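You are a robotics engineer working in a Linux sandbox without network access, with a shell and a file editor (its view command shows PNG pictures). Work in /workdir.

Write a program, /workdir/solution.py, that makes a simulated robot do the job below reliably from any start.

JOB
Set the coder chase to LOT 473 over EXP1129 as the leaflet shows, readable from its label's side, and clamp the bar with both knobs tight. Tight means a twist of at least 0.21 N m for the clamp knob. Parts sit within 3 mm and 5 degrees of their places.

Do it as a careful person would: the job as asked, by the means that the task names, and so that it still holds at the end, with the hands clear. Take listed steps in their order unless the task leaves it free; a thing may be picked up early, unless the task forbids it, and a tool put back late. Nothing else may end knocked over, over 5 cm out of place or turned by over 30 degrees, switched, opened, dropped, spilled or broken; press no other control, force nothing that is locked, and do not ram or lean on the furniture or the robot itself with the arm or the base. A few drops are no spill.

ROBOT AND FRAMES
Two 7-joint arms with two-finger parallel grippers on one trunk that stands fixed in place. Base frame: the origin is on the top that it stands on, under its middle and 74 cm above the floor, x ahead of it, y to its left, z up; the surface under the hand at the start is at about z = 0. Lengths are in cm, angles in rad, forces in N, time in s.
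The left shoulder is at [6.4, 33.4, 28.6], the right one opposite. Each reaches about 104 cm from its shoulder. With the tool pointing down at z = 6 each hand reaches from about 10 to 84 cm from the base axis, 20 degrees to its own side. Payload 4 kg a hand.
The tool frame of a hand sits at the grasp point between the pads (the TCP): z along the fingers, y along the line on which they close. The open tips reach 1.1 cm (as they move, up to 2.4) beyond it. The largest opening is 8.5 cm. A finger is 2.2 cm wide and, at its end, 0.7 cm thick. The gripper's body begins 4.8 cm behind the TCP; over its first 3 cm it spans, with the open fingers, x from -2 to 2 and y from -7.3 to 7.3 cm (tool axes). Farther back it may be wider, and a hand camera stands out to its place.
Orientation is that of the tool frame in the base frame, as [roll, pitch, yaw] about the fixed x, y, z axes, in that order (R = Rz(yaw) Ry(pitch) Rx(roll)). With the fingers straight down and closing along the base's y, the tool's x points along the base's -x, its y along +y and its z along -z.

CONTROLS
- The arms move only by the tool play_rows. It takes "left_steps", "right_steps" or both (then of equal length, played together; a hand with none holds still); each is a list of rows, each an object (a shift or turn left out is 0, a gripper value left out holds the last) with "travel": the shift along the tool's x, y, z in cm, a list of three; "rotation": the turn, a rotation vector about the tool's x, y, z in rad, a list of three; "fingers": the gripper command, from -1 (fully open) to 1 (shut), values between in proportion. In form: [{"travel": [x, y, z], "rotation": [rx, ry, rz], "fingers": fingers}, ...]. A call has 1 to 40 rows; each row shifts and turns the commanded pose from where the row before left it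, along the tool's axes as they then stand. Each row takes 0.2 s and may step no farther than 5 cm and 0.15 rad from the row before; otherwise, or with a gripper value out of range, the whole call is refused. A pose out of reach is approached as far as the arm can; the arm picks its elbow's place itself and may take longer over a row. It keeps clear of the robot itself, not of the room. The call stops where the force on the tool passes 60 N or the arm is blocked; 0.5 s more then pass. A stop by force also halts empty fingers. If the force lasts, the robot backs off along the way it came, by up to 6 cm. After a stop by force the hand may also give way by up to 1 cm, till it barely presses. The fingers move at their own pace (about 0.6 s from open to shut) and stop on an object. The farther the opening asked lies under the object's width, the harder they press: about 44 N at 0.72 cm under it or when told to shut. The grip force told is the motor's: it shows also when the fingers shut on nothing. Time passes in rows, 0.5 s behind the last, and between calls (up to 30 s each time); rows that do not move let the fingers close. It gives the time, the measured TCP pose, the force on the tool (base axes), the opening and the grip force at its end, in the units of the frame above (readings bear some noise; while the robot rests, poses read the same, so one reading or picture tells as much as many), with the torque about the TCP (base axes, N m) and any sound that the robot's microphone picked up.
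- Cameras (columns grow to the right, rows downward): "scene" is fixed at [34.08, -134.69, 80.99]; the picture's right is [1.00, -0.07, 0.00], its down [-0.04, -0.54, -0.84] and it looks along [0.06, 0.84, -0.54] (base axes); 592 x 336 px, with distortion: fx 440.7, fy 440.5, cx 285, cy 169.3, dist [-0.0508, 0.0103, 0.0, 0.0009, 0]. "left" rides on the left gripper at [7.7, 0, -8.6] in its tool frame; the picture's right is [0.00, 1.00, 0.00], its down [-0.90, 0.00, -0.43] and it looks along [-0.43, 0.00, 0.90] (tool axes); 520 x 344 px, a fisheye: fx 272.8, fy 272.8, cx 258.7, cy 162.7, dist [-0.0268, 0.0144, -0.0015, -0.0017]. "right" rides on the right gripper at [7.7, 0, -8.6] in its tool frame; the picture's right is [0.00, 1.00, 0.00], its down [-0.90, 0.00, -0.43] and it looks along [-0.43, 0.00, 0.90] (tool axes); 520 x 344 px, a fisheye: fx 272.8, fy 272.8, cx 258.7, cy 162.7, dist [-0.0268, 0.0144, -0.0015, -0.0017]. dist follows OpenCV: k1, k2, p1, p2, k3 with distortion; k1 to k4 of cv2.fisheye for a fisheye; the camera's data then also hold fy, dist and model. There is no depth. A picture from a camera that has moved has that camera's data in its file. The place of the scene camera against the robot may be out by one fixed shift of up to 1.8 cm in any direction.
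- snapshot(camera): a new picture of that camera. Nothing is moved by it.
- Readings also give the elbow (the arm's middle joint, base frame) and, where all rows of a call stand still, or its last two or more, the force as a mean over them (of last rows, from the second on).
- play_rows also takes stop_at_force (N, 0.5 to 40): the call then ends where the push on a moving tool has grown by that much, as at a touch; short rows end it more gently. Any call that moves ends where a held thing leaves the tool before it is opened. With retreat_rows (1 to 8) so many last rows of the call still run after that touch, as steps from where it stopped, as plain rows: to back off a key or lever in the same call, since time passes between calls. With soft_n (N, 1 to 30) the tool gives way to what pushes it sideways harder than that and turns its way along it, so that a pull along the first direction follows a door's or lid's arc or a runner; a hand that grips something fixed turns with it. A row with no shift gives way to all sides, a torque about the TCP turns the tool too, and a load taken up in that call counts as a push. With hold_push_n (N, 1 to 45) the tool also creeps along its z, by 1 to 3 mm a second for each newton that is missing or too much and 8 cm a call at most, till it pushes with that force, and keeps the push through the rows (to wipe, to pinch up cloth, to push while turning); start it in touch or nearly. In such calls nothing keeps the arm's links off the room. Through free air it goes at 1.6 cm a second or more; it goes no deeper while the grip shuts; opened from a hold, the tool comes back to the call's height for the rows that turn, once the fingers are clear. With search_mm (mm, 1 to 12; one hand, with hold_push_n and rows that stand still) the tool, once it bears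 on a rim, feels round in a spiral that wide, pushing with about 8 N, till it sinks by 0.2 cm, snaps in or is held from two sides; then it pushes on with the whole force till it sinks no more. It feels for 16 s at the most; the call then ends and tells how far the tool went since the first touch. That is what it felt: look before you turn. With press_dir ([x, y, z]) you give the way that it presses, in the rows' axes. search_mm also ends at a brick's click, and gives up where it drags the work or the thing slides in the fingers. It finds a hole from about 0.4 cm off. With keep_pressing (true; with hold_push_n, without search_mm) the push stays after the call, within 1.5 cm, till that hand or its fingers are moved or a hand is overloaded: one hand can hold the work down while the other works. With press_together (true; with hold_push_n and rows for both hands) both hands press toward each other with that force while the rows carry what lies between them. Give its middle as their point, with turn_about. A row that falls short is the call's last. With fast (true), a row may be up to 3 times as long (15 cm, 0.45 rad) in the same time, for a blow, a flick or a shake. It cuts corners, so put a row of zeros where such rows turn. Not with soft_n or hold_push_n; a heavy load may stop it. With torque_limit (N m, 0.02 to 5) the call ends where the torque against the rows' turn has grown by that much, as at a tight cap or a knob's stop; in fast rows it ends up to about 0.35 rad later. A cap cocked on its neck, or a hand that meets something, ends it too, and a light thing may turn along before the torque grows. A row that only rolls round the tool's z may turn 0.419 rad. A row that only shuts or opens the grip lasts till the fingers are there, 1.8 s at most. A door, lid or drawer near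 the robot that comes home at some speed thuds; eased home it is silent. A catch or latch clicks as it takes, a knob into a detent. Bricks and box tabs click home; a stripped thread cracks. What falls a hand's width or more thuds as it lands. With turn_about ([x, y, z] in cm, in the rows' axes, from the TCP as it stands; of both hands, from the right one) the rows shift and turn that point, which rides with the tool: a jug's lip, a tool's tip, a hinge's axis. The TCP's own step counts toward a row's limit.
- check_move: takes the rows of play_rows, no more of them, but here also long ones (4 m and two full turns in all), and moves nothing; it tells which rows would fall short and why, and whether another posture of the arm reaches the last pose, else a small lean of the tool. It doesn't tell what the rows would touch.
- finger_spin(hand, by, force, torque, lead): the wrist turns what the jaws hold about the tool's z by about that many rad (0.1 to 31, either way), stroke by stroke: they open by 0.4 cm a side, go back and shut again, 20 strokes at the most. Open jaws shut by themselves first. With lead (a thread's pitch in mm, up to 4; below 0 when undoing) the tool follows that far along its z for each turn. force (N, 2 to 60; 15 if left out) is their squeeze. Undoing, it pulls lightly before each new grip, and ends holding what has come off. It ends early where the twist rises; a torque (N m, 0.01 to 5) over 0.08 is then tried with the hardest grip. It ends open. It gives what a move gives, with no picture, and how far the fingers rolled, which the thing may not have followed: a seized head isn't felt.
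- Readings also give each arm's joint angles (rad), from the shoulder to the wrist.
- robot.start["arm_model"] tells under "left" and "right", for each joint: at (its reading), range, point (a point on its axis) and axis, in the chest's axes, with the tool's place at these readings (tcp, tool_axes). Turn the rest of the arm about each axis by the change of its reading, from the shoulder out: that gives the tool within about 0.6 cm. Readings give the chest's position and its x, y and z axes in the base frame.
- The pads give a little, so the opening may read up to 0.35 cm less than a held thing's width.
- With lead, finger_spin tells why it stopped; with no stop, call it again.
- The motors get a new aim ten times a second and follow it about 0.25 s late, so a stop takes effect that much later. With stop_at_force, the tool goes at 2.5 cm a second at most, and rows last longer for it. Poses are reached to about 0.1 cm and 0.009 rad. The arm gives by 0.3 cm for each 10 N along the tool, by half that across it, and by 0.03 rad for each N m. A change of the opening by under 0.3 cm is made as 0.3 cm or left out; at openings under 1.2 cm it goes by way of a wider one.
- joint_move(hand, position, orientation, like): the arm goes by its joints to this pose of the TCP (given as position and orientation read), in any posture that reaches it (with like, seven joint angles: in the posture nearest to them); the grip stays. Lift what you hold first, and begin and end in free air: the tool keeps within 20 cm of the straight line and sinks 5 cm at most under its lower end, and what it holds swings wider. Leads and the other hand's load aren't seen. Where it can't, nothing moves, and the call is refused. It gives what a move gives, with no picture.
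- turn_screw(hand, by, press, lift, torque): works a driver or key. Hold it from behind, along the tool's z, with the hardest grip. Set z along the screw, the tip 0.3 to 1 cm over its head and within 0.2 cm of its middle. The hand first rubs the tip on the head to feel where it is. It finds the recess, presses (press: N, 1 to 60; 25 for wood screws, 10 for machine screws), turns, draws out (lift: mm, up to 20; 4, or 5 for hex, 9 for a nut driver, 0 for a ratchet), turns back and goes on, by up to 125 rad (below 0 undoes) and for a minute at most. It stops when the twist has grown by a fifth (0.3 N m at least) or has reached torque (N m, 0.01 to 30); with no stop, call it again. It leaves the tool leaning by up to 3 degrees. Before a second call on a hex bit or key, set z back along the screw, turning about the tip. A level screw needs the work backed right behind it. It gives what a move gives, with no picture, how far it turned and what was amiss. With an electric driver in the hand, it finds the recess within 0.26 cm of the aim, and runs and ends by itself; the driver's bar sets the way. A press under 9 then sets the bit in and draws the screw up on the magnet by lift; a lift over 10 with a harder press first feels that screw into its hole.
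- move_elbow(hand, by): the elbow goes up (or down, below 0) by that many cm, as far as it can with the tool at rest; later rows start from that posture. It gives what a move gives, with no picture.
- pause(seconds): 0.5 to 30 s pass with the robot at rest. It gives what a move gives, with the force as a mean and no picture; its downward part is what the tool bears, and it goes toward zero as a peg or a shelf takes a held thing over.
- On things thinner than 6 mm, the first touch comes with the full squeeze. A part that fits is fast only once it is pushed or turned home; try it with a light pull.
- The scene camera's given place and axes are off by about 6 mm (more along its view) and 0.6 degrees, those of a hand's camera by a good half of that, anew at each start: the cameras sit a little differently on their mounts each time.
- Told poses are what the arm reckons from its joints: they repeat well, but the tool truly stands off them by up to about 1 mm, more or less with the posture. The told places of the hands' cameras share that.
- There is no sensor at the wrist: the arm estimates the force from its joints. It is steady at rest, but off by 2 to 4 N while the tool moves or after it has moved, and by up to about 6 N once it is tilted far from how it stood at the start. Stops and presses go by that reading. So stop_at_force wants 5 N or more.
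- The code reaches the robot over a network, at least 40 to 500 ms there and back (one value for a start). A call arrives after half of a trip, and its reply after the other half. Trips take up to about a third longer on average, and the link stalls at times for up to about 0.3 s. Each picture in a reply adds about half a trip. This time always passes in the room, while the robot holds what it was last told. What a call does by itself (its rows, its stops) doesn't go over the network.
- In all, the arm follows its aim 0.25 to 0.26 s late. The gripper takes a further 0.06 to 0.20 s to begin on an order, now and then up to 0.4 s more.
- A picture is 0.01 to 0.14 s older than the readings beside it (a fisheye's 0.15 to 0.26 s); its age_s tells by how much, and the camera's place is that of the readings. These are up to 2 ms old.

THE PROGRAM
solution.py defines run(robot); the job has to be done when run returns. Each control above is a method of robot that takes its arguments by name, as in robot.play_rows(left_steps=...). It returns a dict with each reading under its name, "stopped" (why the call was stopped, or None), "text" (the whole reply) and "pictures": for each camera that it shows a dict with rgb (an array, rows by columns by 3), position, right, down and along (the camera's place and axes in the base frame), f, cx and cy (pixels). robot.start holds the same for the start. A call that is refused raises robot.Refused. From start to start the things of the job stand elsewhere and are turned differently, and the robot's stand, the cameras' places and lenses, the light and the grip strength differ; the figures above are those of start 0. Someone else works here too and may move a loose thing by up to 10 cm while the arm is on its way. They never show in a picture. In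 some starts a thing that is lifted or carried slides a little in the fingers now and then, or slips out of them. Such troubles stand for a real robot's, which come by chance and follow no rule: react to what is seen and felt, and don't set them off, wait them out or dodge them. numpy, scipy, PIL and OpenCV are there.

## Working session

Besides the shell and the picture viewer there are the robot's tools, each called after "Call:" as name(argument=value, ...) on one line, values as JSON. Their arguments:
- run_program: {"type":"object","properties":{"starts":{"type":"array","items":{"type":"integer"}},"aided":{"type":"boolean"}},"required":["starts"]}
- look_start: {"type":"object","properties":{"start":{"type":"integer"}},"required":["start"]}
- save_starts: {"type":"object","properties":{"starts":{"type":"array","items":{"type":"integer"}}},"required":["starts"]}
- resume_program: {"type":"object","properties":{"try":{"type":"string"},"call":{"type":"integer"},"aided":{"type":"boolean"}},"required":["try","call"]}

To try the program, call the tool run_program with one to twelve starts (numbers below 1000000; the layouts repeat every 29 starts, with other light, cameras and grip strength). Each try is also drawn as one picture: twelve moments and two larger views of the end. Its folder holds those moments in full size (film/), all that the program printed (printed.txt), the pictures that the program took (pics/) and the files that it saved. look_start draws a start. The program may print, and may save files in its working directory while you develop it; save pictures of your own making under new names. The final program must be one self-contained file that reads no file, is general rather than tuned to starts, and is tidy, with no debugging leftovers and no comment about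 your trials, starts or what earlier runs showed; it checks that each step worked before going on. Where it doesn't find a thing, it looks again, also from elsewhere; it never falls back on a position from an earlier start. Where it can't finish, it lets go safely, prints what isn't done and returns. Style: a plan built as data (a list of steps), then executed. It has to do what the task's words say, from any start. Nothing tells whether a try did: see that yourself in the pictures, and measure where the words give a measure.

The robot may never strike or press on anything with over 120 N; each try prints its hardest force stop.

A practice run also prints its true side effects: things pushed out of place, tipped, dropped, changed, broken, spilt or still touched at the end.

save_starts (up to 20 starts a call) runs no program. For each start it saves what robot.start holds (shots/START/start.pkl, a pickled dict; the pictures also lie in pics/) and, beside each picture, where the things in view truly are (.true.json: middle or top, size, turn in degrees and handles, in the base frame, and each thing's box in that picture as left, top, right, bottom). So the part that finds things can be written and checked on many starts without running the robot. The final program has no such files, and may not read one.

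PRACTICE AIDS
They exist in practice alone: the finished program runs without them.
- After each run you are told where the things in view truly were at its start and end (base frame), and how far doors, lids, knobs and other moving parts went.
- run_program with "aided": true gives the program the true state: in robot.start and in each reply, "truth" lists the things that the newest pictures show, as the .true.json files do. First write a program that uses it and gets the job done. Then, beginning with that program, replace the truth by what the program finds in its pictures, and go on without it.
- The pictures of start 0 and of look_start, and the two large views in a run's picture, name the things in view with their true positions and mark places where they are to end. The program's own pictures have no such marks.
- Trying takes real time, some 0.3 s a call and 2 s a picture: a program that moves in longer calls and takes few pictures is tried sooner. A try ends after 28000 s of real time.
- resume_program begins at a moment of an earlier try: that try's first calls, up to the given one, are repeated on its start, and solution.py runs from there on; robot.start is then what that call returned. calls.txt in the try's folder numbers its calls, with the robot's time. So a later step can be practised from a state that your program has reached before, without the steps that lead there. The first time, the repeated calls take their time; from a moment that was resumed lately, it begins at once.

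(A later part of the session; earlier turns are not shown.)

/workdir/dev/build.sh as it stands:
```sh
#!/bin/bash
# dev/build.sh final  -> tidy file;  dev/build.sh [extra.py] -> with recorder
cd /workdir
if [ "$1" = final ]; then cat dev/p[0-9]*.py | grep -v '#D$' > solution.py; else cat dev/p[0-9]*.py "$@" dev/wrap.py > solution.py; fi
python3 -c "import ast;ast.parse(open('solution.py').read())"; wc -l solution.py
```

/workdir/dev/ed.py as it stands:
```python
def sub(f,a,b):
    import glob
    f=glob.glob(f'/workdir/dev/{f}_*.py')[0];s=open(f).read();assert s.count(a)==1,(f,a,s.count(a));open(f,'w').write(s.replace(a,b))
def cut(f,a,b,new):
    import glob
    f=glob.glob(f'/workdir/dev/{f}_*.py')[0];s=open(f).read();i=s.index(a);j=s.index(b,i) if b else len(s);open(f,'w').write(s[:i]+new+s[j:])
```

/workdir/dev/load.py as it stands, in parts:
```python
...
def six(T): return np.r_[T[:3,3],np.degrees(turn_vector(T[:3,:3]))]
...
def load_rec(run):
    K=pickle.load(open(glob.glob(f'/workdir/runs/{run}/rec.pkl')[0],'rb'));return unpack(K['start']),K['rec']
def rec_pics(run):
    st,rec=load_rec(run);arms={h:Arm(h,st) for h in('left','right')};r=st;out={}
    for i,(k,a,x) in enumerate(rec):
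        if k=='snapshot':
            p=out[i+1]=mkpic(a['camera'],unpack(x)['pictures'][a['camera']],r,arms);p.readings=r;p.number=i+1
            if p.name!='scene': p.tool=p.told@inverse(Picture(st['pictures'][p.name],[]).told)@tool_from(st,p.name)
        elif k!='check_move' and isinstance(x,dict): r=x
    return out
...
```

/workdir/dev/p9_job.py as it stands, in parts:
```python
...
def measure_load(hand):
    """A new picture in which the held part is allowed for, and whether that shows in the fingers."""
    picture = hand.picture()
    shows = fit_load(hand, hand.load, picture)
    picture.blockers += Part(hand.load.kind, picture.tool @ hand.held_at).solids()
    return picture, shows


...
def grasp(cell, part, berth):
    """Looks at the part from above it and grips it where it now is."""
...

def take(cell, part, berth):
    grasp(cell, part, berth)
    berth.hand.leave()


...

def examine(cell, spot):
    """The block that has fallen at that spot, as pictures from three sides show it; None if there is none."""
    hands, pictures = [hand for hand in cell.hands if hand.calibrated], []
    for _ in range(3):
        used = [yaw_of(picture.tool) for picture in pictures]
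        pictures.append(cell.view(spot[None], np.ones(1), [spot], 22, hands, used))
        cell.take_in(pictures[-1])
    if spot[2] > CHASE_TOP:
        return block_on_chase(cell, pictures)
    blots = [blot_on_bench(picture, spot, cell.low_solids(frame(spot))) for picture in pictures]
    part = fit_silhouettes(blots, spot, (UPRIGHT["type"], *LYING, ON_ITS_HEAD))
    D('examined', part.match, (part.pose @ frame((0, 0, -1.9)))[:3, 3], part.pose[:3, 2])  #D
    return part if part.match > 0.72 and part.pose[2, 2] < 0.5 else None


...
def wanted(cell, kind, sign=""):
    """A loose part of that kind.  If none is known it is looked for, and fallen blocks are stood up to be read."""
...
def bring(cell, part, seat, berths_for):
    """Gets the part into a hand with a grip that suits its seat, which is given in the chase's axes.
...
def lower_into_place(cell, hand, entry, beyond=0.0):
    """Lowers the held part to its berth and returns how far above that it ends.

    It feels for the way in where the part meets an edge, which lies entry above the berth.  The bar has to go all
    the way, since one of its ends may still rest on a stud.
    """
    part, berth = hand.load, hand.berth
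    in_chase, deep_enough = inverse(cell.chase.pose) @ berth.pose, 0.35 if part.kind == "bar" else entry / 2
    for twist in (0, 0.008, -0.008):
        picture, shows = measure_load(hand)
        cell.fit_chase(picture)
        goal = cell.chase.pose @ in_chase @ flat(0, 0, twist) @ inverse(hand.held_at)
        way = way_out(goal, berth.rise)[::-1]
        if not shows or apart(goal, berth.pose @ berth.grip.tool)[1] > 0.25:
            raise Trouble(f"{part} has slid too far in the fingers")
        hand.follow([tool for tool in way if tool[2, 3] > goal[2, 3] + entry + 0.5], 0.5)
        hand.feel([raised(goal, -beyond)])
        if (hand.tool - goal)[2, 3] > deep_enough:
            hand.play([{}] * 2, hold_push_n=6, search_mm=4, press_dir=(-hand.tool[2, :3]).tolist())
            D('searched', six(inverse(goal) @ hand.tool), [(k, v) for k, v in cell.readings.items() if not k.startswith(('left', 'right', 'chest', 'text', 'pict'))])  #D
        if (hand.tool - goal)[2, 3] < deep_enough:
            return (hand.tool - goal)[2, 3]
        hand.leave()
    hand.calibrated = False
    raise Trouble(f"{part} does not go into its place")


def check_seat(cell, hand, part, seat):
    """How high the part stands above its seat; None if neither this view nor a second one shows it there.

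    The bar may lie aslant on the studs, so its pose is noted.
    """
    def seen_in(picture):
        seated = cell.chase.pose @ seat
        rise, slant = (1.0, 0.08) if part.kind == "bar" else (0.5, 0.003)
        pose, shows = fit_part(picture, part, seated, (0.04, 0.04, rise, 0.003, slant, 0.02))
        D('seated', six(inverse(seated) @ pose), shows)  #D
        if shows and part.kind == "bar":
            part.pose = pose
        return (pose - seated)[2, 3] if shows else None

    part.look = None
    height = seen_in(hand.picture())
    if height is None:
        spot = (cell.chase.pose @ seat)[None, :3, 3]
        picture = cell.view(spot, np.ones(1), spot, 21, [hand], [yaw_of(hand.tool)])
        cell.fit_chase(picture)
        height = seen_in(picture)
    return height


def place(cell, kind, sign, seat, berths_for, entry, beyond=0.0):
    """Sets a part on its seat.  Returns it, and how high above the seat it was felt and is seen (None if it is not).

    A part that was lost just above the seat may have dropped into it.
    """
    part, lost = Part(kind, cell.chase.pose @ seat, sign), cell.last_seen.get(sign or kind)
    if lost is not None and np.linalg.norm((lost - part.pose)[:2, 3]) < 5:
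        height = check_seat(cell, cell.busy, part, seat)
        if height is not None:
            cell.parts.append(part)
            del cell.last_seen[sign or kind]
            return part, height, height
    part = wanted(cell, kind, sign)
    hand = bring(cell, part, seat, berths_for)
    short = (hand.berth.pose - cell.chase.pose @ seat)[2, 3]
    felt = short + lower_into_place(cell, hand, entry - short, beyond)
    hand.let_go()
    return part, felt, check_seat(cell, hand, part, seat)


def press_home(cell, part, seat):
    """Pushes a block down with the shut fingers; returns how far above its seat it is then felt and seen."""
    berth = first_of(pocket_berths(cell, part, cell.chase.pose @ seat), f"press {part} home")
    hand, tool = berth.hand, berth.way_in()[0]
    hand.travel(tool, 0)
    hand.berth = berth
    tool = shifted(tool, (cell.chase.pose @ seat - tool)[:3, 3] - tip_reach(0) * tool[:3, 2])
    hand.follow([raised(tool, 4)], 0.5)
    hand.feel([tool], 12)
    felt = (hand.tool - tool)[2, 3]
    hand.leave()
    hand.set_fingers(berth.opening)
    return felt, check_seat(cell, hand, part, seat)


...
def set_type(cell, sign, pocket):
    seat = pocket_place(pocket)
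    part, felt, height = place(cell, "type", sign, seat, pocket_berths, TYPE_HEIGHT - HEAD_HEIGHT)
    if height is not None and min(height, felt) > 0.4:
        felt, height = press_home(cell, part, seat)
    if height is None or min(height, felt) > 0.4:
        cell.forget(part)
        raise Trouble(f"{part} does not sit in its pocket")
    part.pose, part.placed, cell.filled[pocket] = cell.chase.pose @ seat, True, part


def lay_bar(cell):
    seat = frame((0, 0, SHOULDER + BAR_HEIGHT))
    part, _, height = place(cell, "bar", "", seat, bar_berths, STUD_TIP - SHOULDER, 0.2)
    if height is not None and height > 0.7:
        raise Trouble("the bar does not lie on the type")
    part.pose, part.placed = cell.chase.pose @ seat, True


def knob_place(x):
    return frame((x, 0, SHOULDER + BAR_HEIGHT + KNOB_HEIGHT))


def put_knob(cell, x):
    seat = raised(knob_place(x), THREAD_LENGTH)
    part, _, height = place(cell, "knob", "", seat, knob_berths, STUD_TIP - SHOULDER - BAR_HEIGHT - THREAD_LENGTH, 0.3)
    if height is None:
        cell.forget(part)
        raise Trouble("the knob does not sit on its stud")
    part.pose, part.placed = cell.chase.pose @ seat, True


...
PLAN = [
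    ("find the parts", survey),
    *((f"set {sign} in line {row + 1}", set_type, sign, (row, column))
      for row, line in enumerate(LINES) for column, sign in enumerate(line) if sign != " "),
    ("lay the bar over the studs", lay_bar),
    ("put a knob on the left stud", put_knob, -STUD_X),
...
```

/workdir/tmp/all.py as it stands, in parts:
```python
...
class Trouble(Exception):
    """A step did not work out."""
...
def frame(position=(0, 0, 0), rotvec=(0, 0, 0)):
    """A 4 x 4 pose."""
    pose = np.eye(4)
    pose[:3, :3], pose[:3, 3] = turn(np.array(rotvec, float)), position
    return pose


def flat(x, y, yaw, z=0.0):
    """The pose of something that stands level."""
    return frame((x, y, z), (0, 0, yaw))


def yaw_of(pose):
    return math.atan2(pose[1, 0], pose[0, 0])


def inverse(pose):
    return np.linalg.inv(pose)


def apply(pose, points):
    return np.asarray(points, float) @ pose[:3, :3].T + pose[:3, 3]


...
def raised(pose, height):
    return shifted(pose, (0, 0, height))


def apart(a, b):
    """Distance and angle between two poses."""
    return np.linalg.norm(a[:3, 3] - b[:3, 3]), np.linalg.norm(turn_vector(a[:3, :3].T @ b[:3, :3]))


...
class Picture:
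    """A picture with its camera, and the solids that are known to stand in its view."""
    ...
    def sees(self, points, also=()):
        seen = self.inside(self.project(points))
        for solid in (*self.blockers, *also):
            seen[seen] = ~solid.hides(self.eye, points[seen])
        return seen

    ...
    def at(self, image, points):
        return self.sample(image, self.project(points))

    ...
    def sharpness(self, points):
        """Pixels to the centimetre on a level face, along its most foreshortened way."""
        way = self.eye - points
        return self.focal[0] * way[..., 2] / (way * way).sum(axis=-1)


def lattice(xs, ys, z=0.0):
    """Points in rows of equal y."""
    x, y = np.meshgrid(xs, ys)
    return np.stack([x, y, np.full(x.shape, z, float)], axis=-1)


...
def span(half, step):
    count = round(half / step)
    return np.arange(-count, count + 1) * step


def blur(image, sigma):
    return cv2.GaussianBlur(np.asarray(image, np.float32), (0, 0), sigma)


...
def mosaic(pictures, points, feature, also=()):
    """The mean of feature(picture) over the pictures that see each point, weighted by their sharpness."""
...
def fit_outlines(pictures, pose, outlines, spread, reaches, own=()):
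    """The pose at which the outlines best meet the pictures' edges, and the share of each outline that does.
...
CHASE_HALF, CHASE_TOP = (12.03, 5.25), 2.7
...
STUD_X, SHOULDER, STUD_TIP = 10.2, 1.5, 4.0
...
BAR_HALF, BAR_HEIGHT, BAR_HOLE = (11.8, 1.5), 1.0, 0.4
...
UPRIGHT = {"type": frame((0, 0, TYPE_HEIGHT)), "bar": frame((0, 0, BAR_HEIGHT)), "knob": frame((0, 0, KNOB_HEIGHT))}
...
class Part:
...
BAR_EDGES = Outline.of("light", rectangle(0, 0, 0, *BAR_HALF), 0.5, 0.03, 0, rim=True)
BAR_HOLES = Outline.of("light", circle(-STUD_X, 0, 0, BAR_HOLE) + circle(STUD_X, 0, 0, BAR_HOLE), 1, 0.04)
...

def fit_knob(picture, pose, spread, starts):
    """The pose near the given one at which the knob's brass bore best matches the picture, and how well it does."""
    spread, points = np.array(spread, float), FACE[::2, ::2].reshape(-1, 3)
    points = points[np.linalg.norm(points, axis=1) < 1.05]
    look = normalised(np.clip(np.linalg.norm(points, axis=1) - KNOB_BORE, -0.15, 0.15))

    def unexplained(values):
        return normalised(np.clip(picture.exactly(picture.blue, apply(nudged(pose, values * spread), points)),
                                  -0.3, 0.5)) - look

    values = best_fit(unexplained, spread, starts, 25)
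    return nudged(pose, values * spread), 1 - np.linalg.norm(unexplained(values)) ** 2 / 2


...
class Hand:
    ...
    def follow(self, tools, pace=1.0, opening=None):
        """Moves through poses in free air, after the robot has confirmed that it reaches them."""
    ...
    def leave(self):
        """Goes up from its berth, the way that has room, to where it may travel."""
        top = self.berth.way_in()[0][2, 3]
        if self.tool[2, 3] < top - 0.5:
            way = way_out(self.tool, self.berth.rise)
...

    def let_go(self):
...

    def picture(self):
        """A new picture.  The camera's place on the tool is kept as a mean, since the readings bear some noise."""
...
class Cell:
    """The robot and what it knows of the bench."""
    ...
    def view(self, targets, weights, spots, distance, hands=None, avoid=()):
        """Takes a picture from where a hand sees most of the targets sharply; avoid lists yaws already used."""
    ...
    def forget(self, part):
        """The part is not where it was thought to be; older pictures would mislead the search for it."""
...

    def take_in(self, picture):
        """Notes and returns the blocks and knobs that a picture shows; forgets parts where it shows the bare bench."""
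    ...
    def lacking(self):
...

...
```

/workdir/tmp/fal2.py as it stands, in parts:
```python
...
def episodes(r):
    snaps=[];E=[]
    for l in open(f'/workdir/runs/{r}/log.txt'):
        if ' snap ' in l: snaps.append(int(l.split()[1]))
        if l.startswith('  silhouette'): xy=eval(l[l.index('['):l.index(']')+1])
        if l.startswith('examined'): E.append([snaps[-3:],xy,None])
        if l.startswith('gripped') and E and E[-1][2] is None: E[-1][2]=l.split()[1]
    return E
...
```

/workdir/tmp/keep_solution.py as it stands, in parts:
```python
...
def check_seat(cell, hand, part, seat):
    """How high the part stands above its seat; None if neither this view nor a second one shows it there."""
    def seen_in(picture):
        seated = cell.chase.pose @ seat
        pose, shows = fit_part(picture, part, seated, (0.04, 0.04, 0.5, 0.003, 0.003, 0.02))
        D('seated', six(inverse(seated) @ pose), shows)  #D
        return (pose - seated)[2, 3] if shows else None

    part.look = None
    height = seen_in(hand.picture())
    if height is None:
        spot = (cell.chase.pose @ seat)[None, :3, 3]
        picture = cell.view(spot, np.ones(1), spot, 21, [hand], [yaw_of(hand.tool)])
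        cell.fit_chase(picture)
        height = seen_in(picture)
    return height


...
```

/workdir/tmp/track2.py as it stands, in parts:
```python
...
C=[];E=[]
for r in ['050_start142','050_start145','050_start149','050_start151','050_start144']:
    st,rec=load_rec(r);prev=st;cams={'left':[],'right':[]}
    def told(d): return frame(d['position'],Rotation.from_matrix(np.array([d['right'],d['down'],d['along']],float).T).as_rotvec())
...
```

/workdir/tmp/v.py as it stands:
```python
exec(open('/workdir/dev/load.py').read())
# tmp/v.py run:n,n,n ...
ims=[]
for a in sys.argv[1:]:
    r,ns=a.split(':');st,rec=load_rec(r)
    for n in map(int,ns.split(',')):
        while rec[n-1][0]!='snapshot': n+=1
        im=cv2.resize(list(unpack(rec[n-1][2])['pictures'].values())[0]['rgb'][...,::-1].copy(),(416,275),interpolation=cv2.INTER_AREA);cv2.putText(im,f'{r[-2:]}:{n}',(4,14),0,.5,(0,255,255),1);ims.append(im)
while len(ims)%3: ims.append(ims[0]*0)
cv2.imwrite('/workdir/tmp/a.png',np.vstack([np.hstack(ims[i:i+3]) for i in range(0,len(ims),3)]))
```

```bash
cd /workdir; cat > tmp/e.py <<'E'
exec(open('/workdir/dev/ed.py').read())
sub('p5','''def fit_knob(picture''','''def find_bar_on_chase(pictures, chase):
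    """The bar as a plain grey strip across the type, or None.

    Each of its ends may be down on its stud, rest on the stud's tip or lie beside it.
    """
    ends = [(y, SHOULDER) for y in span(4, 0.5) if not 0 < abs(y) < 2] + [(y, STUD_TIP) for y in span(1.5, 0.5)]
    face = lattice(span(BAR_HALF[0] - 0.4, 0.3), span(BAR_HALF[1] - 0.3, 0.3))
    plain = {p: np.float32((np.abs(p.blue + 0.3) < 0.25) & (blur(np.abs(p.light - blur(p.light, 1.5)), 1) < 0.035))
             for p in pictures}

    def plainness(pose):
        points = apply(pose, face)
        return mosaic(pictures, points, lambda picture: picture.at(plain[picture], points))[0].mean()

    poses = [chase @ frame((0, (y0 + y1) / 2, (z0 + z1) / 2), np.array([0, z0 - z1, y1 - y0]) / (2 * STUD_X))
             @ UPRIGHT["bar"] for (y0, z0), (y1, z1) in itertools.product(ends, ends)]
    bars = []
    for pose in sorted(poses, key=plainness)[-20:]:
        pose, met = fit_outlines(pictures, pose, [BAR_EDGES, BAR_HOLES], (0.3, 0.3, 0.05, 0.02, 0.005, 0.02),
                                 (0.5, 0.25, 0.15))
        bars.append(Part("bar", pose, match=met[0] * plainness(pose)))
        D('  on chase', six(inverse(chase) @ pose), met, plainness(pose))  #D
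    return max((bar for bar in bars if bar.match > 0.6), key=lambda bar: bar.match, default=None)


def fit_knob(picture''')
E
python3 tmp/e.py; cd tmp/w; cat > ../cock2.py <<'E'
exec(open('/workdir/dev/load.py').read())
import re
class Dummy: pass
class U(pickle.Unpickler):
    def persistent_load(s,k): return Dummy() if k in('robot','cell','bank') else globals()[k]
def setup(run,idx=14):
    d=U(open(f'/workdir/runs/{run}/state{idx}.pkl','rb')).load()
    P=rec_pics(run)
    for p in P.values():
        if p.name=='scene': continue
        h=[h for h in d['hands'] if h.name==p.name][0]
        q=Picture.__new__(Picture);
        p.pose=p.told@h.mount
        p.blue=p.blue+p.tint-h.tint
    return d,P
d,P=setup('050_start147')
L=[]
def D(*a): L.append(a)
for ns in ((403,406,496),(502,516,496),(406,615,703),(703,803,513),(403,),(406,)):
    L.clear();t=time.time()
    b=find_bar_on_chase([P[n] for n in ns],d['chase'].pose)
    print(ns,b and (six(inverse(d['chase'].pose)@b.pose),round(b.match,2)),round(time.time()-t,1))
    for a in sorted(L,key=lambda a:-a[2][0]*a[3])[:20:3]: print('     ',*a[1:3],round(a[3],2))
E
python3 ../cock2.py
```

```text
(403, 406, 496) (array([-0.03, -0.52,  3.79,  1.13, -6.94, -1.61]), np.float64(0.75)) 4.5
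      [-0.03 -0.52  3.79  1.13 -6.94 -1.61] [0.86 0.33] 0.88
      [ 0.04 -0.9   2.52 -0.19  0.16 -3.92] [0.52 0.1 ] 0.9
      [-0.07 -0.37  4.95  0.99 -0.35 -2.6 ] [0.48 0.36] 0.81
      [-0.05 -0.2   4.97  1.04 -0.19 -3.57] [0.47 0.34] 0.79
      [-0.06 -0.2   4.97  1.26 -0.17 -3.59] [0.46 0.33] 0.79
      [ 0.46 -1.02  3.67  0.22  7.2  -9.38] [0.36 0.25] 0.77
      [ 0.36 -0.47  3.71 -0.14  7.   -9.83] [0.26 0.01] 0.78
(502, 516, 496) (array([-0.03, -0.51,  3.8 ,  0.83, -6.59, -1.73]), np.float64(0.77)) 4.6
      [-0.03 -0.51  3.8   0.83 -6.59 -1.73] [0.9  0.41] 0.85
      [-0.05 -0.49  3.81  0.44 -6.72 -1.58] [0.84 0.19] 0.85
      [-0.07 -0.54  4.95  1.18 -0.17 -1.58] [0.54 0.35] 0.77
      [-0.03 -0.2   4.94  1.37  0.06 -3.67] [0.47 0.45] 0.78
      [ 0.33 -0.55  3.69 -0.05  7.01 -5.38] [0.43 0.19] 0.83
      [ 0.2  -1.08  3.71  0.41  6.97 -6.51] [0.38 0.24] 0.75
      [  0.32  -0.7    3.72   0.08   6.96 -11.19] [0.29 0.03] 0.76
(406, 615, 703) None 4.6
      [-0.04 -0.52  3.8   1.33 -6.97 -1.58] [0.69 0.5 ] 0.85
      [ 0.35 -0.57  3.7   0.34  6.84 -3.75] [0.51 0.2 ] 0.86
      [ 0.01 -0.39  4.94  0.76  0.1  -2.55] [0.48 0.52] 0.78
      [-0.16 -1.48  2.53 -0.25 -0.02 -8.02] [0.46 0.2 ] 0.73
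      [ 0.47 -0.59  3.61  0.91  6.88 -6.57] [0.35 0.12] 0.84
      [ 0.29 -1.01  3.75 -0.36  7.02 -6.77] [0.27 0.17] 0.76
      [ 0.13 -1.08  2.51  0.02 -0.06  5.84] [0.25 0.12] 0.74
(703, 803, 513) (array([-0.05, -0.57,  3.86, -0.11, -6.79, -1.5 ]), np.float64(0.77)) 4.6
      [-0.05 -0.57  3.86 -0.11 -6.79 -1.5 ] [0.85 0.2 ] 0.91
      [-0.05 -0.57  4.86  0.46  0.15 -1.48] [0.59 0.19] 0.8
      [-0.05 -0.57  4.87  0.66  0.13 -1.51] [0.57 0.19] 0.8
      [ 0.15 -0.5   3.76 -0.12  6.9  -0.52] [0.44 0.09] 0.81
      [ 0.09 -0.27  2.52  0.23  0.22  0.61] [0.37 0.03] 0.84
      [ 0.03 -1.    3.76  0.23  6.93 -6.26] [0.28 0.05] 0.73
      [ 0.19 -1.02  2.53  0.22  0.07  6.37] [0.2  0.22] 0.77
(403,) (array([-0.03, -0.53,  3.8 , -0.15, -6.97, -1.67]), np.float64(0.75)) 1.7
      [-0.03 -0.53  3.8  -0.15 -6.97 -1.67] [0.83 0.25] 0.89
      [-0.09 -0.37  5.    0.17  0.02 -2.58] [0.62 0.25] 0.79
      [-0.09 -0.56  4.98  0.38 -0.06 -1.35] [0.59 0.31] 0.77
      [ 0.35 -0.91  3.66 -0.1   6.88 -6.37] [0.56 0.09] 0.76
      [ 0.18 -1.33  2.51 -0.09  0.05 -6.68] [0.54 0.  ] 0.76
      [ 0.22 -0.24  2.52 -0.16  0.06  0.36] [0.41 0.  ] 0.83
      [-0.19 -0.94  3.75  0.09 -6.97  6.64] [0.24 0.09] 0.73
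(406,) (array([-0.06, -0.95,  2.49, -0.28,  0.1 , -4.24]), np.float64(0.74)) 1.7
      [-0.06 -0.95  2.49 -0.28  0.1  -4.24] [0.83 0.03] 0.89
      [-0.03 -0.48  3.81  0.19 -6.91 -1.67] [0.88 0.56] 0.79
      [-0.   -0.05  4.98  0.48  0.   -4.24] [0.76 0.5 ] 0.75
      [-0.   -0.05  4.99  0.38  0.02 -4.29] [0.74 0.5 ] 0.75
      [-0.13 -1.21  2.49 -0.35  0.08 -6.46] [0.56 0.22] 0.8
      [-0.03 -0.48  4.99  0.19  0.02 -2.04] [0.39 0.5 ] 0.72
      [  0.08  -0.47   3.75  -0.04   7.02 -10.03] [0.29 0.  ] 0.76
```

```bash
cd /workdir/tmp/w; sed -i 's/if bar.match > 0.6), key/if bar.match > 0.5), key/' ../../dev/p5_parts.py; python3 - <<'E'
s=open('../cock2.py').read().split("d,P=setup('050_start147')")[0]
exec(s)
L=[]
def D(*a): L.append(a)
def views(d,P,lo,hi,k=3):
    c=d['chase'].pose;T=apply(c,lattice(span(11,1),span(1,1),2.5)).reshape(-1,3)
    ns=[n for n,p in P.items() if lo<n<=hi and p.name!='scene' and p.sees(T).mean()>0.6 and np.median(p.sharpness(T))>7]
    return ns[-k:]
def show(r,d,P,ns):
    L.clear()
    if not ns: return
    b=find_bar_on_chase([P[n] for n in ns],d['chase'].pose)
    a=max(L,key=lambda a:a[2][0]*a[3]);print(r,ns,b and round(b.match,2),a[1],a[2],round(a[3],2))
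for r in ['050_start142','050_start143','050_start145','050_start146','050_start149','050_start151']:
    t=open(f'/workdir/runs/{r}/log.txt').read();c={int(a):int(b) for a,b in re.findall(r'===== (\d+) .* call (\d+)',t)}
    d,P=setup(r,15)
    show(r+' nobar',d,P,views(d,P,c[11],c[14]))
    show(r+' seated',d,P,views(d,P,c[15]-2,c[17]))
E
```

```text
050_start142 nobar [316, 331, 338] None [-0.12 -0.13  2.47  0.2   0.18 -0.14] [0.57 0.19] 0.58
050_start142 seated [358, 396, 403] 0.78 [-0.09 -0.03  2.6   1.84 -0.08  0.18] [0.9  0.24] 0.86
050_start143 nobar [368, 382, 390] None [ 0.38 -0.1   2.46  0.19  0.24 -0.04] [0.54 0.27] 0.58
050_start143 seated [408, 421, 428] 0.77 [ 0.1  -0.02  2.57  0.22 -0.07  0.1 ] [0.89 0.43] 0.86
050_start145 nobar [319, 326, 340] None [-0.11 -0.36  3.7   0.1  -7.08 -1.72] [0.47 0.19] 0.58
050_start145 seated [386, 399, 406] 0.56 [ 0.07 -0.06  2.56 -0.73 -0.2   0.73] [0.73 0.33] 0.76
050_start146 nobar [358, 402, 446] None [ 0.29 -0.4   3.74 -0.14 -7.32 -0.91] [0.47 0.39] 0.58
050_start146 seated [486, 498, 505] 0.53 [ 0.09  0.05  2.5  -0.27  0.15 -0.16] [0.8  0.22] 0.65
050_start149 nobar [364, 371, 413] None [-0.21 -0.11  2.5  -0.04  0.02 -0.01] [0.59 0.23] 0.56
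050_start149 seated [433, 466, 473] 0.64 [0.05 0.05 2.49 0.68 0.28 0.19] [0.74 0.39] 0.86
050_start151 nobar [337, 350, 357] None [-0.06 -0.02  2.5  -0.04 -0.13  1.47] [0.52 0.23] 0.61
050_start151 seated [421, 434, 441] 0.57 [-0.1   0.    2.54 -1.4   0.03  0.16] [0.76 0.51] 0.75
```

```bash
cd /workdir; cat > tmp/e.py <<'E'
exec(open('/workdir/dev/ed.py').read())
sub('p5','if bar.match > 0.5), key','if bar.match > 0.45), key')
sub('p5',"        D('  on chase', six(inverse(chase) @ pose), met, plainness(pose))  #D\n","")
sub('p9','''def take(cell, part, berth):
    grasp(cell, part, berth)
    berth.hand.leave()
''','''def lift(hand):
    """Lifts the held part clear.  A bar that lies aslant would jam on a stud, so its low end is raised first."""
    pose = hand.tool @ hand.held_at
    if hand.load.kind == "bar" and abs(pose[2, 0]) > 0.03:
        hole = frame((-math.copysign(STUD_X, pose[2, 0]), 0, -BAR_HEIGHT / 2))
        level = flat(*(pose @ hole)[:2, 3], yaw_of(pose), (pose @ hole)[2, 3] + 2 * STUD_X * abs(pose[2, 0]) + 0.3)
        hand.follow([level @ inverse(hole) @ inverse(hand.held_at)], 0.15)
    hand.leave()


def take(cell, part, berth):
    grasp(cell, part, berth)
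    lift(berth.hand)
''')
sub('p9','''            return (hand.tool - goal)[2, 3]
        hand.leave()
''','''            return (hand.tool - goal)[2, 3]
        measure_load(hand)
        lift(hand)
''')
cut('p9','def examine(cell, spot):','    if spot[2] > CHASE_TOP:','''def pictures_of(cell, points):
    """Pictures of these points from three sides."""
    hands, pictures = [hand for hand in cell.hands if hand.calibrated], []
    for _ in range(3):
        used = [yaw_of(picture.tool) for picture in pictures]
        pictures.append(cell.view(points, np.ones(len(points)), [points.mean(axis=0)], 22, hands, used))
        cell.take_in(pictures[-1])
    return pictures


def examine(cell, spot):
    """The block that has fallen at that spot; None if there is none."""
    pictures = pictures_of(cell, spot[None])
''')
sub('p9','''    """How high the part stands above its seat; None if neither this view nor a second one shows it there.

    The bar may lie aslant on the studs, so its pose is noted.
    """
''','''    """How high the part stands above its seat; None if neither this view nor a second one shows it there."""
''')
sub('p9','''        if shows and part.kind == "bar":
            part.pose = pose
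''','')
cut('p9','def lay_bar','def knob_place','''def lay_bar(cell):
    """A bar that was lost may lie on the chase; it stays there only if it is down on both studs."""
    seat, part = frame((0, 0, SHOULDER + BAR_HEIGHT)), None
    if cell.lacking()["bar"] and "bar" in cell.last_seen:
        points = apply(cell.chase.pose @ seat, [(x, 0, 0) for x in span(BAR_HALF[0], 1)])
        part = find_bar_on_chase(pictures_of(cell, points), cell.chase.pose)
        D('bar on chase', part and (six(inverse(cell.chase.pose) @ part.pose), part.match))  #D
        cell.parts += [part] if part else []
    if part is None or max(np.divide(apart(part.pose, cell.chase.pose @ seat), (0.5, 0.06))) > 1:
        part = wanted(cell, "bar")
        height = place(cell, part, seat, bar_berths, STUD_TIP - SHOULDER, 0.2)[1]
        if height is not None and height > 0.7:
            cell.forget(part)
            raise Trouble("the bar does not lie on the type")
    part.pose, part.placed = cell.chase.pose @ seat, True


''')
cut('p9','def place(cell, kind','def press_home','''def place(cell, part, seat, berths_for, entry, beyond=0.0):
    """Sets a part on its seat.  Returns how high above the seat it was felt and is seen (None if it is not)."""
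    hand = bring(cell, part, seat, berths_for)
    short = (hand.berth.pose - cell.chase.pose @ seat)[2, 3]
    felt = short + lower_into_place(cell, hand, entry - short, beyond)
    hand.let_go()
    return felt, check_seat(cell, hand, part, seat)


def fill(cell, kind, sign, seat, *how):
    """Places a part of that kind, unless one that was lost above the seat has dropped into it.

    Returns the part and its two heights.
    """
    part, lost = Part(kind, cell.chase.pose @ seat, sign), cell.last_seen.get(sign or kind)
    if lost is not None and np.linalg.norm((lost - part.pose)[:2, 3]) < 5:
        height = check_seat(cell, cell.busy, part, seat)
        if height is not None:
            cell.parts.append(part)
            del cell.last_seen[sign or kind]
            return part, height, height
    part = wanted(cell, kind, sign)
    return part, *place(cell, part, seat, *how)


''')
sub('p9','part, felt, height = place(cell, "type"','part, felt, height = fill(cell, "type"')
sub('p9','part, _, height = place(cell, "knob"','part, _, height = fill(cell, "knob"')
E
python3 tmp/e.py; grep -n "place(cell\|fill(cell" dev/p9_job.py
cat > dev/x.py <<'E'
RESUME=('045_start141',14);ONLY=[14]
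_lay=lay_bar
def lay_bar(cell):
    if not _N[0]:
        bar=next(p for p in cell.parts if p.kind=='bar')
        h=cell.busy=cell.hands[1];h.calibrated=True
        h.mount=frame((-0.035,0.025,0.351),np.radians([-0.188,-0.151,-0.052]))
        cell.chase.pose=flat(32.971,-26.127,math.radians(-45.01),2.7)
        bar.pose=raised(cell.chase.pose,5)
        cell.forget(bar)
    _lay(cell)
PLAN[14]=(PLAN[14][0],lay_bar)
# test: the first two lowerings miss one stud
_fc=Cell.fit_chase;_K=[0];_low=lower_into_place;_IN=[0]
def fit_chase(self,p):
    if _IN[0] and _K[0]: self.chase.pose=_TRUE[0]
    _fc(self,p)
    if _IN[0]:
        _TRUE[:]=[self.chase.pose];_K[0]+=1
        if _K[0]<3:
            s=(10.2,-10.2)[_K[0]-1]
            self.chase.pose=self.chase.pose@frame((s,0,0))@flat(0,0,0.03)@frame((-s,0,0))
_TRUE=[]
Cell.fit_chase=fit_chase
def lower_into_place(*a):
    _IN[0]=1
    try: return _low(*a)
    finally: _IN[0]=0
E
dev/build.sh dev/x.py
```

```text
249:def lower_into_place(cell, hand, entry, beyond=0.0):
296:def place(cell, part, seat, berths_for, entry, beyond=0.0):
300:    felt = short + lower_into_place(cell, hand, entry - short, beyond)
305:def fill(cell, kind, sign, seat, *how):
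318:    return part, *place(cell, part, seat, *how)
367:    part, felt, height = fill(cell, "type", sign, seat, pocket_berths, TYPE_HEIGHT - HEAD_HEIGHT)
386:        height = place(cell, part, seat, bar_berths, STUD_TIP - SHOULDER, 0.2)[1]
399:    part, _, height = fill(cell, "knob", "", seat, knob_berths, STUD_TIP - SHOULDER - BAR_HEIGHT - THREAD_LENGTH, 0.3)
2435 solution.py
```

Call:
resume_program(try="046_start141", call=121)

```text
start 141: the program ran to its end; ended at 1001 s after 267 calls; force stops 0; side effects: none; picture: runs/051_start141/film.png
truly, at the start (base frame, cm): coder chase middle [32.9, -26.1, 3.4], turned -45.0 degrees; letter l type block middle [67.3, -40.9, 1.9], turned -32.0 degrees; letter o type block middle [27.4, 9.4, 1.9], turned -57.0 degrees; letter t type block middle [58.0, -59.2, 1.9], turned -111.0 degrees; four type block middle [20.8, -28.7, 1.9], turned 163.0 degrees; seven type block middle [65.5, -31.6, 1.9], turned 43.0 degrees; three type block middle [34.5, -42.4, 1.9], turned 175.0 degrees; letter e type block middle [49.9, -15.6, 1.9], turned 43.0 degrees; letter x type block middle [33.0, -9.0, 1.9], turned -145.0 degrees; letter p type block middle [58.2, -26.5, 1.9], turned -51.0 degrees; one type block middle [27.8, 3.5, 1.9], turned -129.0 degrees; one type block middle [33.1, -51.2, 1.9], turned -172.0 degrees; two type block middle [3.4, -17.8, 1.9], turned -95.0 degrees; nine type block middle [68.4, -56.0, 1.9], turned 5.0 degrees; clamp bar middle [43.6, -19.6, 0.5], turned -45.0 degrees; clamp knob middle [28.2, -3.4, 1.0], turned 175.0 degrees
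truly, at the end (base frame, cm): coder chase middle [32.6, -29.1, 3.4], turned -57.0 degrees; letter l type block middle [67.3, -40.9, 1.9], turned -32.0 degrees; letter o type block middle [27.4, 9.4, 1.9], turned -57.0 degrees; letter t type block middle [58.0, -59.2, 1.9], turned -111.0 degrees; four type block middle [20.8, -28.7, 1.9], turned 163.0 degrees; seven type block middle [65.5, -31.6, 1.9], turned 43.0 degrees; three type block middle [35.9, -48.2, 1.3], turned 176.0 degrees; letter e type block middle [49.9, -15.6, 1.9], turned 43.0 degrees; letter x type block middle [33.0, -9.0, 1.9], turned -145.0 degrees; letter p type block middle [58.2, -26.5, 1.9], turned -51.0 degrees; one type block middle [27.8, 3.5, 1.9], turned -129.0 degrees; one type block middle [33.1, -52.1, 1.9], turned 161.0 degrees; two type block middle [3.4, -17.8, 1.9], turned -95.0 degrees; nine type block middle [68.4, -56.0, 1.9], turned 5.0 degrees; clamp bar middle [41.2, -71.0, 0.5], turned 90.0 degrees; clamp knob middle [28.2, -3.4, 1.0], turned 175.0 degrees
lay the bar over the studs: the bar slipped out of the fingers
lay the bar over the studs: the bar is not where it was
lay the bar over the studs: the chase is not where it was
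lay the bar over the studs: the bar slipped out of the fingers
lay the bar over the studs: the chase is not where it was
lay the bar over the studs: the chase is not where it was
lay the bar over the studs: the chase is not where it was
lay the bar over the studs: the chase is not where it was
Not done: lay the bar over the studs; put a knob on the left stud; put a knob on the right stud; tighten the left knob; tighten the right knob; clear the hands
```

```bash
cd /workdir; dev/lg 051_start141 170 | grep -v joint_move | tail -56
```

```text
  bar met [0.757,0.906,0.312]
  fit bar  0.906
held [-0.051,-0.038,0.035,0.028,-0.054,-0.222] False
  bar met [0.051,0.836,0.375]
  fit bar  0.836
load [0.023,-0.01,0.003,-0.024,-0.085,0.052]
chase met [0.068,0.04,0]
forget the chase [32.957,-26.105,2.679,-45.009]
TROUBLE the chase is not where it was
chase [33.0,-29.5,2.7,-58.0] 126.162
  bar met [0.868,0.463,0.312]
  fit bar  0.868
load [-0.008,-0.001,-0.343,-0.007,-1.217,-0.03]
feel [0.082,0.016,-0.26,0.2,0.153,0.097] [-1.3,2.8,2.1]
mount right [-0.01,0.008,0.294,-0.226,-0.235,-0.025] [32.696,-29.113,2.702,-0.032,-0.148,-57.617] 0.884
  bar met [0.843,0.887,0.656]
  fit bar  0.887
take right the bar [0.111,0.086,0,0,0,-0.144] [41.086,-71.111,1.0,-90.144] 0 5.0 [1.8,0,1.662,180.0,0,0]
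feel [-0.031,-0.008,0.082,0.091,0,-0.247] [-0.8,1.8,1.3]
gripped 2.96 24.6
  bar met [0.75,0.902,0.312]
  fit bar  0.902
held [-0.016,-0.025,0.065,-0.08,0.18,-0.107] False
  bar met [0.057,0.84,0.375]
  fit bar  0.84
load [0.014,-0.006,0.036,-0.016,-0.047,0.047]
chase met [0.045,0.037,0]
forget the chase [32.957,-26.105,2.679,-45.009]
TROUBLE the chase is not where it was
chase [33.0,-29.0,2.7,-58.0] 127.065
  bar met [0.857,0.529,0.375]
  fit bar  0.857
load [-0.01,0.001,-0.18,0.002,0.298,-0.112]
# 223 play_rows {'stop_at_force': 6} stopped in row 9  899.7
feel [0.053,-0.058,-0.275,0.054,0.085,0.126] [-1.1,0.9,0.1]
mount right [0.006,0.007,0.311,-0.215,-0.229,-0.114] [32.688,-29.119,2.702,-0.032,-0.134,-57.51] 0.89
  bar met [0.857,0.907,0.594]
  fit bar  0.907
take right the bar [0.101,0.135,0,0,0,-0.101] [41.135,-71.101,1.0,-90.101] 0 5.0 [1.8,0,1.662,180.0,0,0]
feel [0.029,-0.028,0.002,0.378,0.172,-0.09] [-0.5,1.1,0.2]
gripped 2.96 24.7
  bar met [0.75,0.902,0.312]
  fit bar  0.902
held [-0.094,-0.043,-0.023,-0.318,0.309,-0.077] False
  bar met [0.056,0.827,0.312]
  fit bar  0.827
load [0.023,-0.006,0.049,-0.012,0.222,0.021]
chase met [0.047,0.036,0]
forget the chase [32.957,-26.105,2.679,-45.009]
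TROUBLE the chase is not where it was
chase [33.0,-29.5,2.7,-58.0] 127.173
  bar met [0.868,0.528,0.312]
  fit bar  0.868
load [-0.01,0.001,-0.2,-0.002,-0.003,-0.065]
feel [-0.043,-0.099,-0.247,-0.01,-0.243,-0.153] [-1.1,1.9,3.4]
real 859 cpu 81
```

```bash
cd /workdir; dev/lg 051_start141 190 | grep -v "joint_move\|bar met\|fit bar" | head -50; python3 - <<'E'
exec(open('/workdir/dev/load.py').read())
st,rec=load_rec('051_start141')
for i in range(8,40):
    k,a,r=rec[i]
    if k in('play_rows','joint_move'): print(i+1,k[:4],len(a.get('right_steps',[])),r['right_position'],r['right_orientation'],r['right_contact_force'],r['right_moment'],r['right_gripper_width'],(r['stopped'] or '')[:60],[ (v) for k,v in r.items() if k.startswith(('the','sound'))])
    elif k=='snapshot': print(i+1,'snap')
E
```

```text
===== 14 lay the bar over the studs 286.5 call 0
forget the bar [32.971,-26.127,7.7,-45.01]
bar on chase (array([ 0.12588426, 0.06608486, 3.57417951,-0.17453714, 5.84016336,
       -0.01059563]),np.float64(0.818308838476569))
take right the bar [0.063,0.01,0,0,0,-0.118] [33.158,-26.206,6.268,-45.148] 0.818 5.0 [1.8,0,1.662,180.0,0,0]
feel [0.064,-0.034,0.042,-0.006,-0.062,0.115] [-0.8,1.2,-0.4]
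gripped 2.96 24.9
held [-0.169,-0.043,0.041,0.096,0.105,0.064] False
load [-0.03,-0.004,-0.127,-0.016,-1.251,0.108]
chase met [0.632,0.977,1.0]
chase fit [-0.015,0.008,-0.01,0.002,0.006,0.118]
# 27 play_rows {'stop_at_force': 8.0} stopped in row 4  367.7
feel [0.054,0.05,-1.224,0.053,-0.336,-0.144] [-0.6,0.2,-2.0]
searched [0.038,-0.135,-0.884,0.76,-0.046,0.773] [('stopped',None),('time',384.9),('the right tool went since the first touch',[0.07,0.11,-0.14])]
load [0.101,0.016,0.371,0.006,6.499,-0.674]
load [-0.017,0.007,-0.059,0.02,0.131,0.031]
chase met [0.676,0.977,0.952]
chase fit [-0.011,-0.002,-0.011,0.004,0,-0.117]
# 37 play_rows {'stop_at_force': 8.0} stopped in row 3  394.8
feel [0.236,-0.051,-2.078,-0.105,0.137,0.213] [-2.0,1.9,1.4]
# 38 play_rows {'hold_push_n': 6,'search_mm': 4,'press_dir': [-0.0978432099761774,-0.0035754077787196817,0.9951954193628375]} stopped in row 2 (right hand): it sank and bears again,or is hel
searched [0.141,-0.125,-1.495,-0.781,-0.264,0.096] [('stopped','stopped in row 2 (right hand): it sank and bears again,or is held from two sides; the commanded pose is now the measured one')
load [-0.054,-0.002,-0.079,-0.038,-6.061,0.453]
# 43 play_rows {} stopped in row 4 (right hand): the held thing left the tool 407.2
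forget the bar [33.275,-25.861,13.678,-42.305]
TROUBLE the bar slipped out of the fingers
bar on chase (array([ 0.13794538,-0.8699302 , 2.45029078,-0.12293683, 0.30366119,
       -5.13937932]),np.float64(0.47193871127715215))
forget the bar [32.545,-26.503,5.13,-48.485]
TROUBLE the bar is not where it was
forget the type 3 [34.399,-42.407,3.8,173.766]
bar on chase (array([ 0.14666663,-0.86370621, 2.4562409 ,-0.39121807, 0.39770561,
       -5.06268649]),np.float64(0.4862823534194585))
take right the bar [-0.302,0,0,0,0,-0.212] [32.885,-26.84,5.133,131.433] 0.486 5.0 [1.8,0,1.662,180.0,0,0]
feel [0.036,-0.008,-0.043,0.091,0.186,-0.291] [-0.9,0.6,2.3]
gripped 2.96 24.8
held [-0.112,0.076,-0.112,-0.196,0.148,-0.819] False
load [0.003,-0.01,-0.017,-0.038,-0.102,0.115]
chase met [0.03,0.07,0.074]
forget the chase [32.957,-26.105,2.679,-45.009]
TROUBLE the chase is not where it was
chase [33.0,-29.0,2.7,-58.0] 130.318
load [0,-0.008,-0.048,-0.029,0.354,-0.064]
# 90 play_rows {'stop_at_force': 6} stopped in row 7 (right hand): the held thing left the tool 559.4
forget the bar [41.053,-70.996,1.666,-90.086]
TROUBLE the bar slipped out of the fingers
bar on chase None
bar [40.5,-69.0,1.0,88.0] 107.889
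mount right [-0.016,-0.01,0.305,-0.241,-0.226,-0.029] [32.693,-29.112,2.702,-0.041,-0.133,-57.599] 0.892
take right the bar [0.484,0.11,0,0,0,1.438] [40.593,-69.488,1.0,-90.562] 0 5.0 [1.8,0,1.662,180.0,0,0]
9 snap
10 play 1 [36.42, -29.59, 16.7] [-3.14, -0.3, 2.356] [-0.7, 1.7, -0.1] [-0.16, -0.18, 0.04] 4.99  []
11 join 0 [35.58, -28.8, 16.17] [-2.944, 0.01, 0.785] [1.2, 2.2, -0.7] [-0.33, 0.06, 0.13] 4.99  []
12 join 0 [34.79, -27.84, 15.77] [3.14, 0.101, -0.782] [-0.1, 1.1, 0.4] [-0.12, -0.1, -0.03] 4.99  []
13 snap
15 play 2 [34.58, -27.65, 13.42] [3.138, 0.103, -0.79] [-0.7, 0.7, 1.7] [-0.01, -0.17, 0.07] 4.99  []
16 play 8 [34.61, -27.61, 7.69] [3.138, 0.103, -0.79] [-0.8, 1.2, -0.4] [-0.13, -0.2, 0.09] 4.99  []
17 play 1 [34.57, -27.69, 7.72] [3.137, 0.102, -0.791] [-1.4, -0.8, 1.2] [-0.17, 0.01, 0.09] 2.96  []
18 snap
20 play 6 [34.33, -27.46, 9.2] [-3.141, -0.005, -0.787] [-2.8, -0.7, -1.4] [0.0, -0.41, -0.1] 2.96  []
22 play 5 [34.38, -27.44, 15.93] [-3.141, -0.005, -0.787] [-1.4, 0.0, -2.3] [-0.02, -0.29, 0.03] 2.96  []
23 join 0 [34.23, -27.4, 14.87] [-3.141, -0.005, -0.787] [-1.4, 1.2, -0.8] [-0.11, -0.3, 0.14] 2.96  []
24 snap
26 play 4 [34.25, -27.69, 10.19] [3.138, 0.026, -0.754] [-1.4, 0.8, -0.7] [-0.09, -0.33, 0.16] 2.96  []
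27 play 5 [34.29, -27.78, 7.92] [-3.142, 0.026, -0.754] [-0.6, 0.2, -2.0] [-0.08, -0.33, 0.06] 2.96 stopped in row 4 (right hand): the force on the tool changed []
28 play 2 [34.4, -27.63, 7.78] [-3.13, 0.021, -0.77] [2.3, -1.2, 0.2] [-0.34, -0.26, -0.08] 2.96  [[0.07, 0.11, -0.14]]
29 snap
31 play 7 [34.08, -27.43, 9.25] [3.138, -0.098, -0.765] [3.5, -4.7, -3.3] [-0.11, -0.23, -0.16] 2.96  []
33 play 4 [33.73, -27.17, 14.87] [3.138, -0.092, -0.759] [-2.3, 0.5, -1.8] [-0.12, -0.57, -0.04] 2.96  []
34 snap
36 play 4 [34.49, -27.06, 10.1] [3.138, -0.094, -0.743] [-1.5, 0.5, -0.3] [-0.04, -0.34, 0.12] 2.96  []
37 play 5 [34.57, -27.05, 8.68] [3.138, -0.098, -0.743] [-2.0, 1.9, 1.4] [0.1, -0.16, 0.06] 2.96 stopped in row 3 (right hand): the force on the tool changed []
38 play 2 [34.59, -26.97, 8.29] [3.126, -0.091, -0.741] [-0.7, 1.2, 0.3] [0.06, -0.11, 0.06] 2.96 stopped in row 2 (right hand): it sank and bears again, or i [[-0.01, 0.08, -0.4]]
39 snap
```

```bash
cd /workdir; python3 - <<'E'
exec(open('/workdir/dev/load.py').read())
st,rec=load_rec('051_start141')
for i in range(38,75):
    k,a,r=rec[i]
    if k in('play_rows','joint_move'): print(i+1,k[:4],len(a.get('right_steps',[])),r['right_position'],r['right_orientation'],r['right_contact_force'],r['right_moment'],r['right_gripper_width'],(r['stopped'] or '')[:60],[ (v) for k,v in r.items() if k.startswith(('the','sound'))])
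    elif k=='snapshot': print(i+1,'snap')
print(rec[40][1])
E
python3 tmp/v.py 051_start141:29,34,39,44,48,52,56,70,76
```

```text
39 snap
41 play 6 [34.58, -27.11, 9.11] [3.138, 0.007, -0.738] [-3.9, 4.4, -11.1] [-0.14, -0.36, -0.05] 2.96  []
43 play 4 [34.77, -27.19, 15.17] [-3.14, 0.007, -0.738] [-1.0, 2.2, 1.9] [-0.37, -0.11, -0.01] 0.0 stopped in row 4 (right hand): the held thing left the tool; []
44 play 1 [34.78, -27.18, 15.19] [-3.142, 0.009, -0.738] [-1.2, 0.7, 0.4] [-0.12, -0.21, 0.02] 4.21  []
45 join 0 [32.0, -26.4, 17.63] [-3.14, -0.002, 0.391] [-0.7, 1.2, -0.2] [-0.09, -0.15, -0.01] 4.21  []
46 snap
47 join 0 [32.89, -25.62, 17.68] [-3.138, -0.002, -0.783] [-0.7, 0.6, 0.5] [-0.13, -0.06, -0.12] 4.21  []
48 join 0 [33.65, -24.66, 17.64] [-3.14, 0.002, -1.958] [-1.0, 1.3, 0.4] [-0.18, -0.21, 0.04] 4.21  []
49 snap
50 join 0 [34.55, -26.3, 17.24] [3.135, 0.094, -0.525] [0.8, 1.2, 0.8] [-0.06, 0.05, -0.04] 4.21  []
51 join 0 [35.52, -27.82, 16.91] [-2.948, 0.005, 0.911] [-0.7, 0.9, 0.9] [-0.12, -0.18, 0.03] 4.21  []
52 join 0 [36.66, -29.32, 16.73] [-3.137, -0.302, 2.354] [1.3, 1.6, -0.9] [-0.11, 0.13, 0.02] 4.21  []
53 snap
54 play 1 [36.66, -29.33, 16.72] [-3.136, -0.302, 2.353] [1.0, 1.4, -0.9] [-0.08, 0.1, 0.01] 4.99  []
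55 join 0 [35.16, -28.86, 15.47] [-2.998, 0.037, 0.752] [0.1, 1.8, 0.5] [-0.18, -0.03, 0.12] 4.99  []
56 join 0 [33.91, -27.95, 14.72] [3.138, 0.009, -0.843] [-1.1, 0.3, 0.5] [0.04, -0.16, -0.02] 4.99  []
57 snap
58 play 1 [33.92, -27.95, 14.73] [3.14, 0.009, -0.843] [-1.1, 0.2, 0.4] [0.05, -0.16, -0.02] 4.21  []
59 join 0 [31.99, -26.4, 17.65] [3.14, -0.002, 0.389] [-0.8, 1.8, 1.4] [-0.17, -0.28, -0.01] 4.21  []
60 snap
61 join 0 [32.86, -25.6, 17.6] [3.142, -0.003, -0.783] [-0.2, 0.3, 1.4] [0.0, -0.02, 0.05] 4.21  []
62 join 0 [33.64, -24.68, 17.6] [3.141, -0.002, -1.962] [-1.0, 0.9, 0.7] [-0.16, -0.17, 0.03] 4.21  []
63 snap
64 join 0 [34.58, -26.38, 17.2] [3.135, 0.098, -0.525] [0.1, 0.9, 0.1] [-0.03, -0.01, 0.06] 4.21  []
65 join 0 [35.56, -27.81, 16.83] [-2.948, 0.01, 0.913] [-1.7, 1.9, 0.7] [-0.33, -0.33, 0.07] 4.21  []
66 join 0 [36.71, -29.35, 16.72] [-3.14, -0.298, 2.358] [1.0, 1.4, 0.2] [-0.21, 0.08, 0.01] 4.21  []
67 snap
68 play 1 [36.71, -29.36, 16.72] [-3.14, -0.298, 2.356] [1.2, 1.3, 0.0] [-0.19, 0.1, 0.01] 4.99  []
69 join 0 [31.5, -25.26, 14.84] [-3.133, -0.009, 2.299] [-0.7, 0.9, 0.0] [-0.09, -0.29, -0.01] 4.99  []
70 snap
72 play 2 [31.77, -25.53, 12.45] [-3.138, -0.002, 2.29] [-0.6, 1.5, 1.4] [-0.19, -0.31, 0.06] 4.99  []
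73 play 8 [31.68, -25.47, 6.85] [-3.133, -0.01, 2.299] [-0.9, 0.6, 2.3] [-0.02, -0.18, 0.03] 4.99  []
74 play 1 [31.67, -25.51, 6.9] [-3.133, -0.01, 2.299] [-1.7, -0.7, 1.7] [0.03, -0.28, 0.01] 2.96  []
75 snap
{'right_steps': [{'travel': [0.07298774252590334, 0.009211169297686617, -0.22172306634694294], 'rotation': [0.002895270492624386, -0.020216257338709985, -0.000197853073262059]}, {'travel': [0.06848869932995427, 0.008581087350996608, -0.22317893572896708], 'rotation': [0.002895270492624394, -0.02021625733870999, -0.00019785307326222265]}, {'travel': [0.06396128889011976, 0.00794603187897902, -0.22454172986338516], 'rotation': [0.0028952704926243945, -0.020216257338710002, -0.00019785307326224615]}, {'travel': [0.05940739960877295, 0.00730626776598875, -0.22581088032290353], 'rotation': [0.0028952704926243867, -0.020216257338710002, -0.00019785307326200037]}, {'travel': [0.05482893093267194, 0.006662061860412294, -0.22698585773941105], 'rotation': [0.002895270492624385, -0.02021625733870999, -0.0001978530732622042]}, {}]}
```

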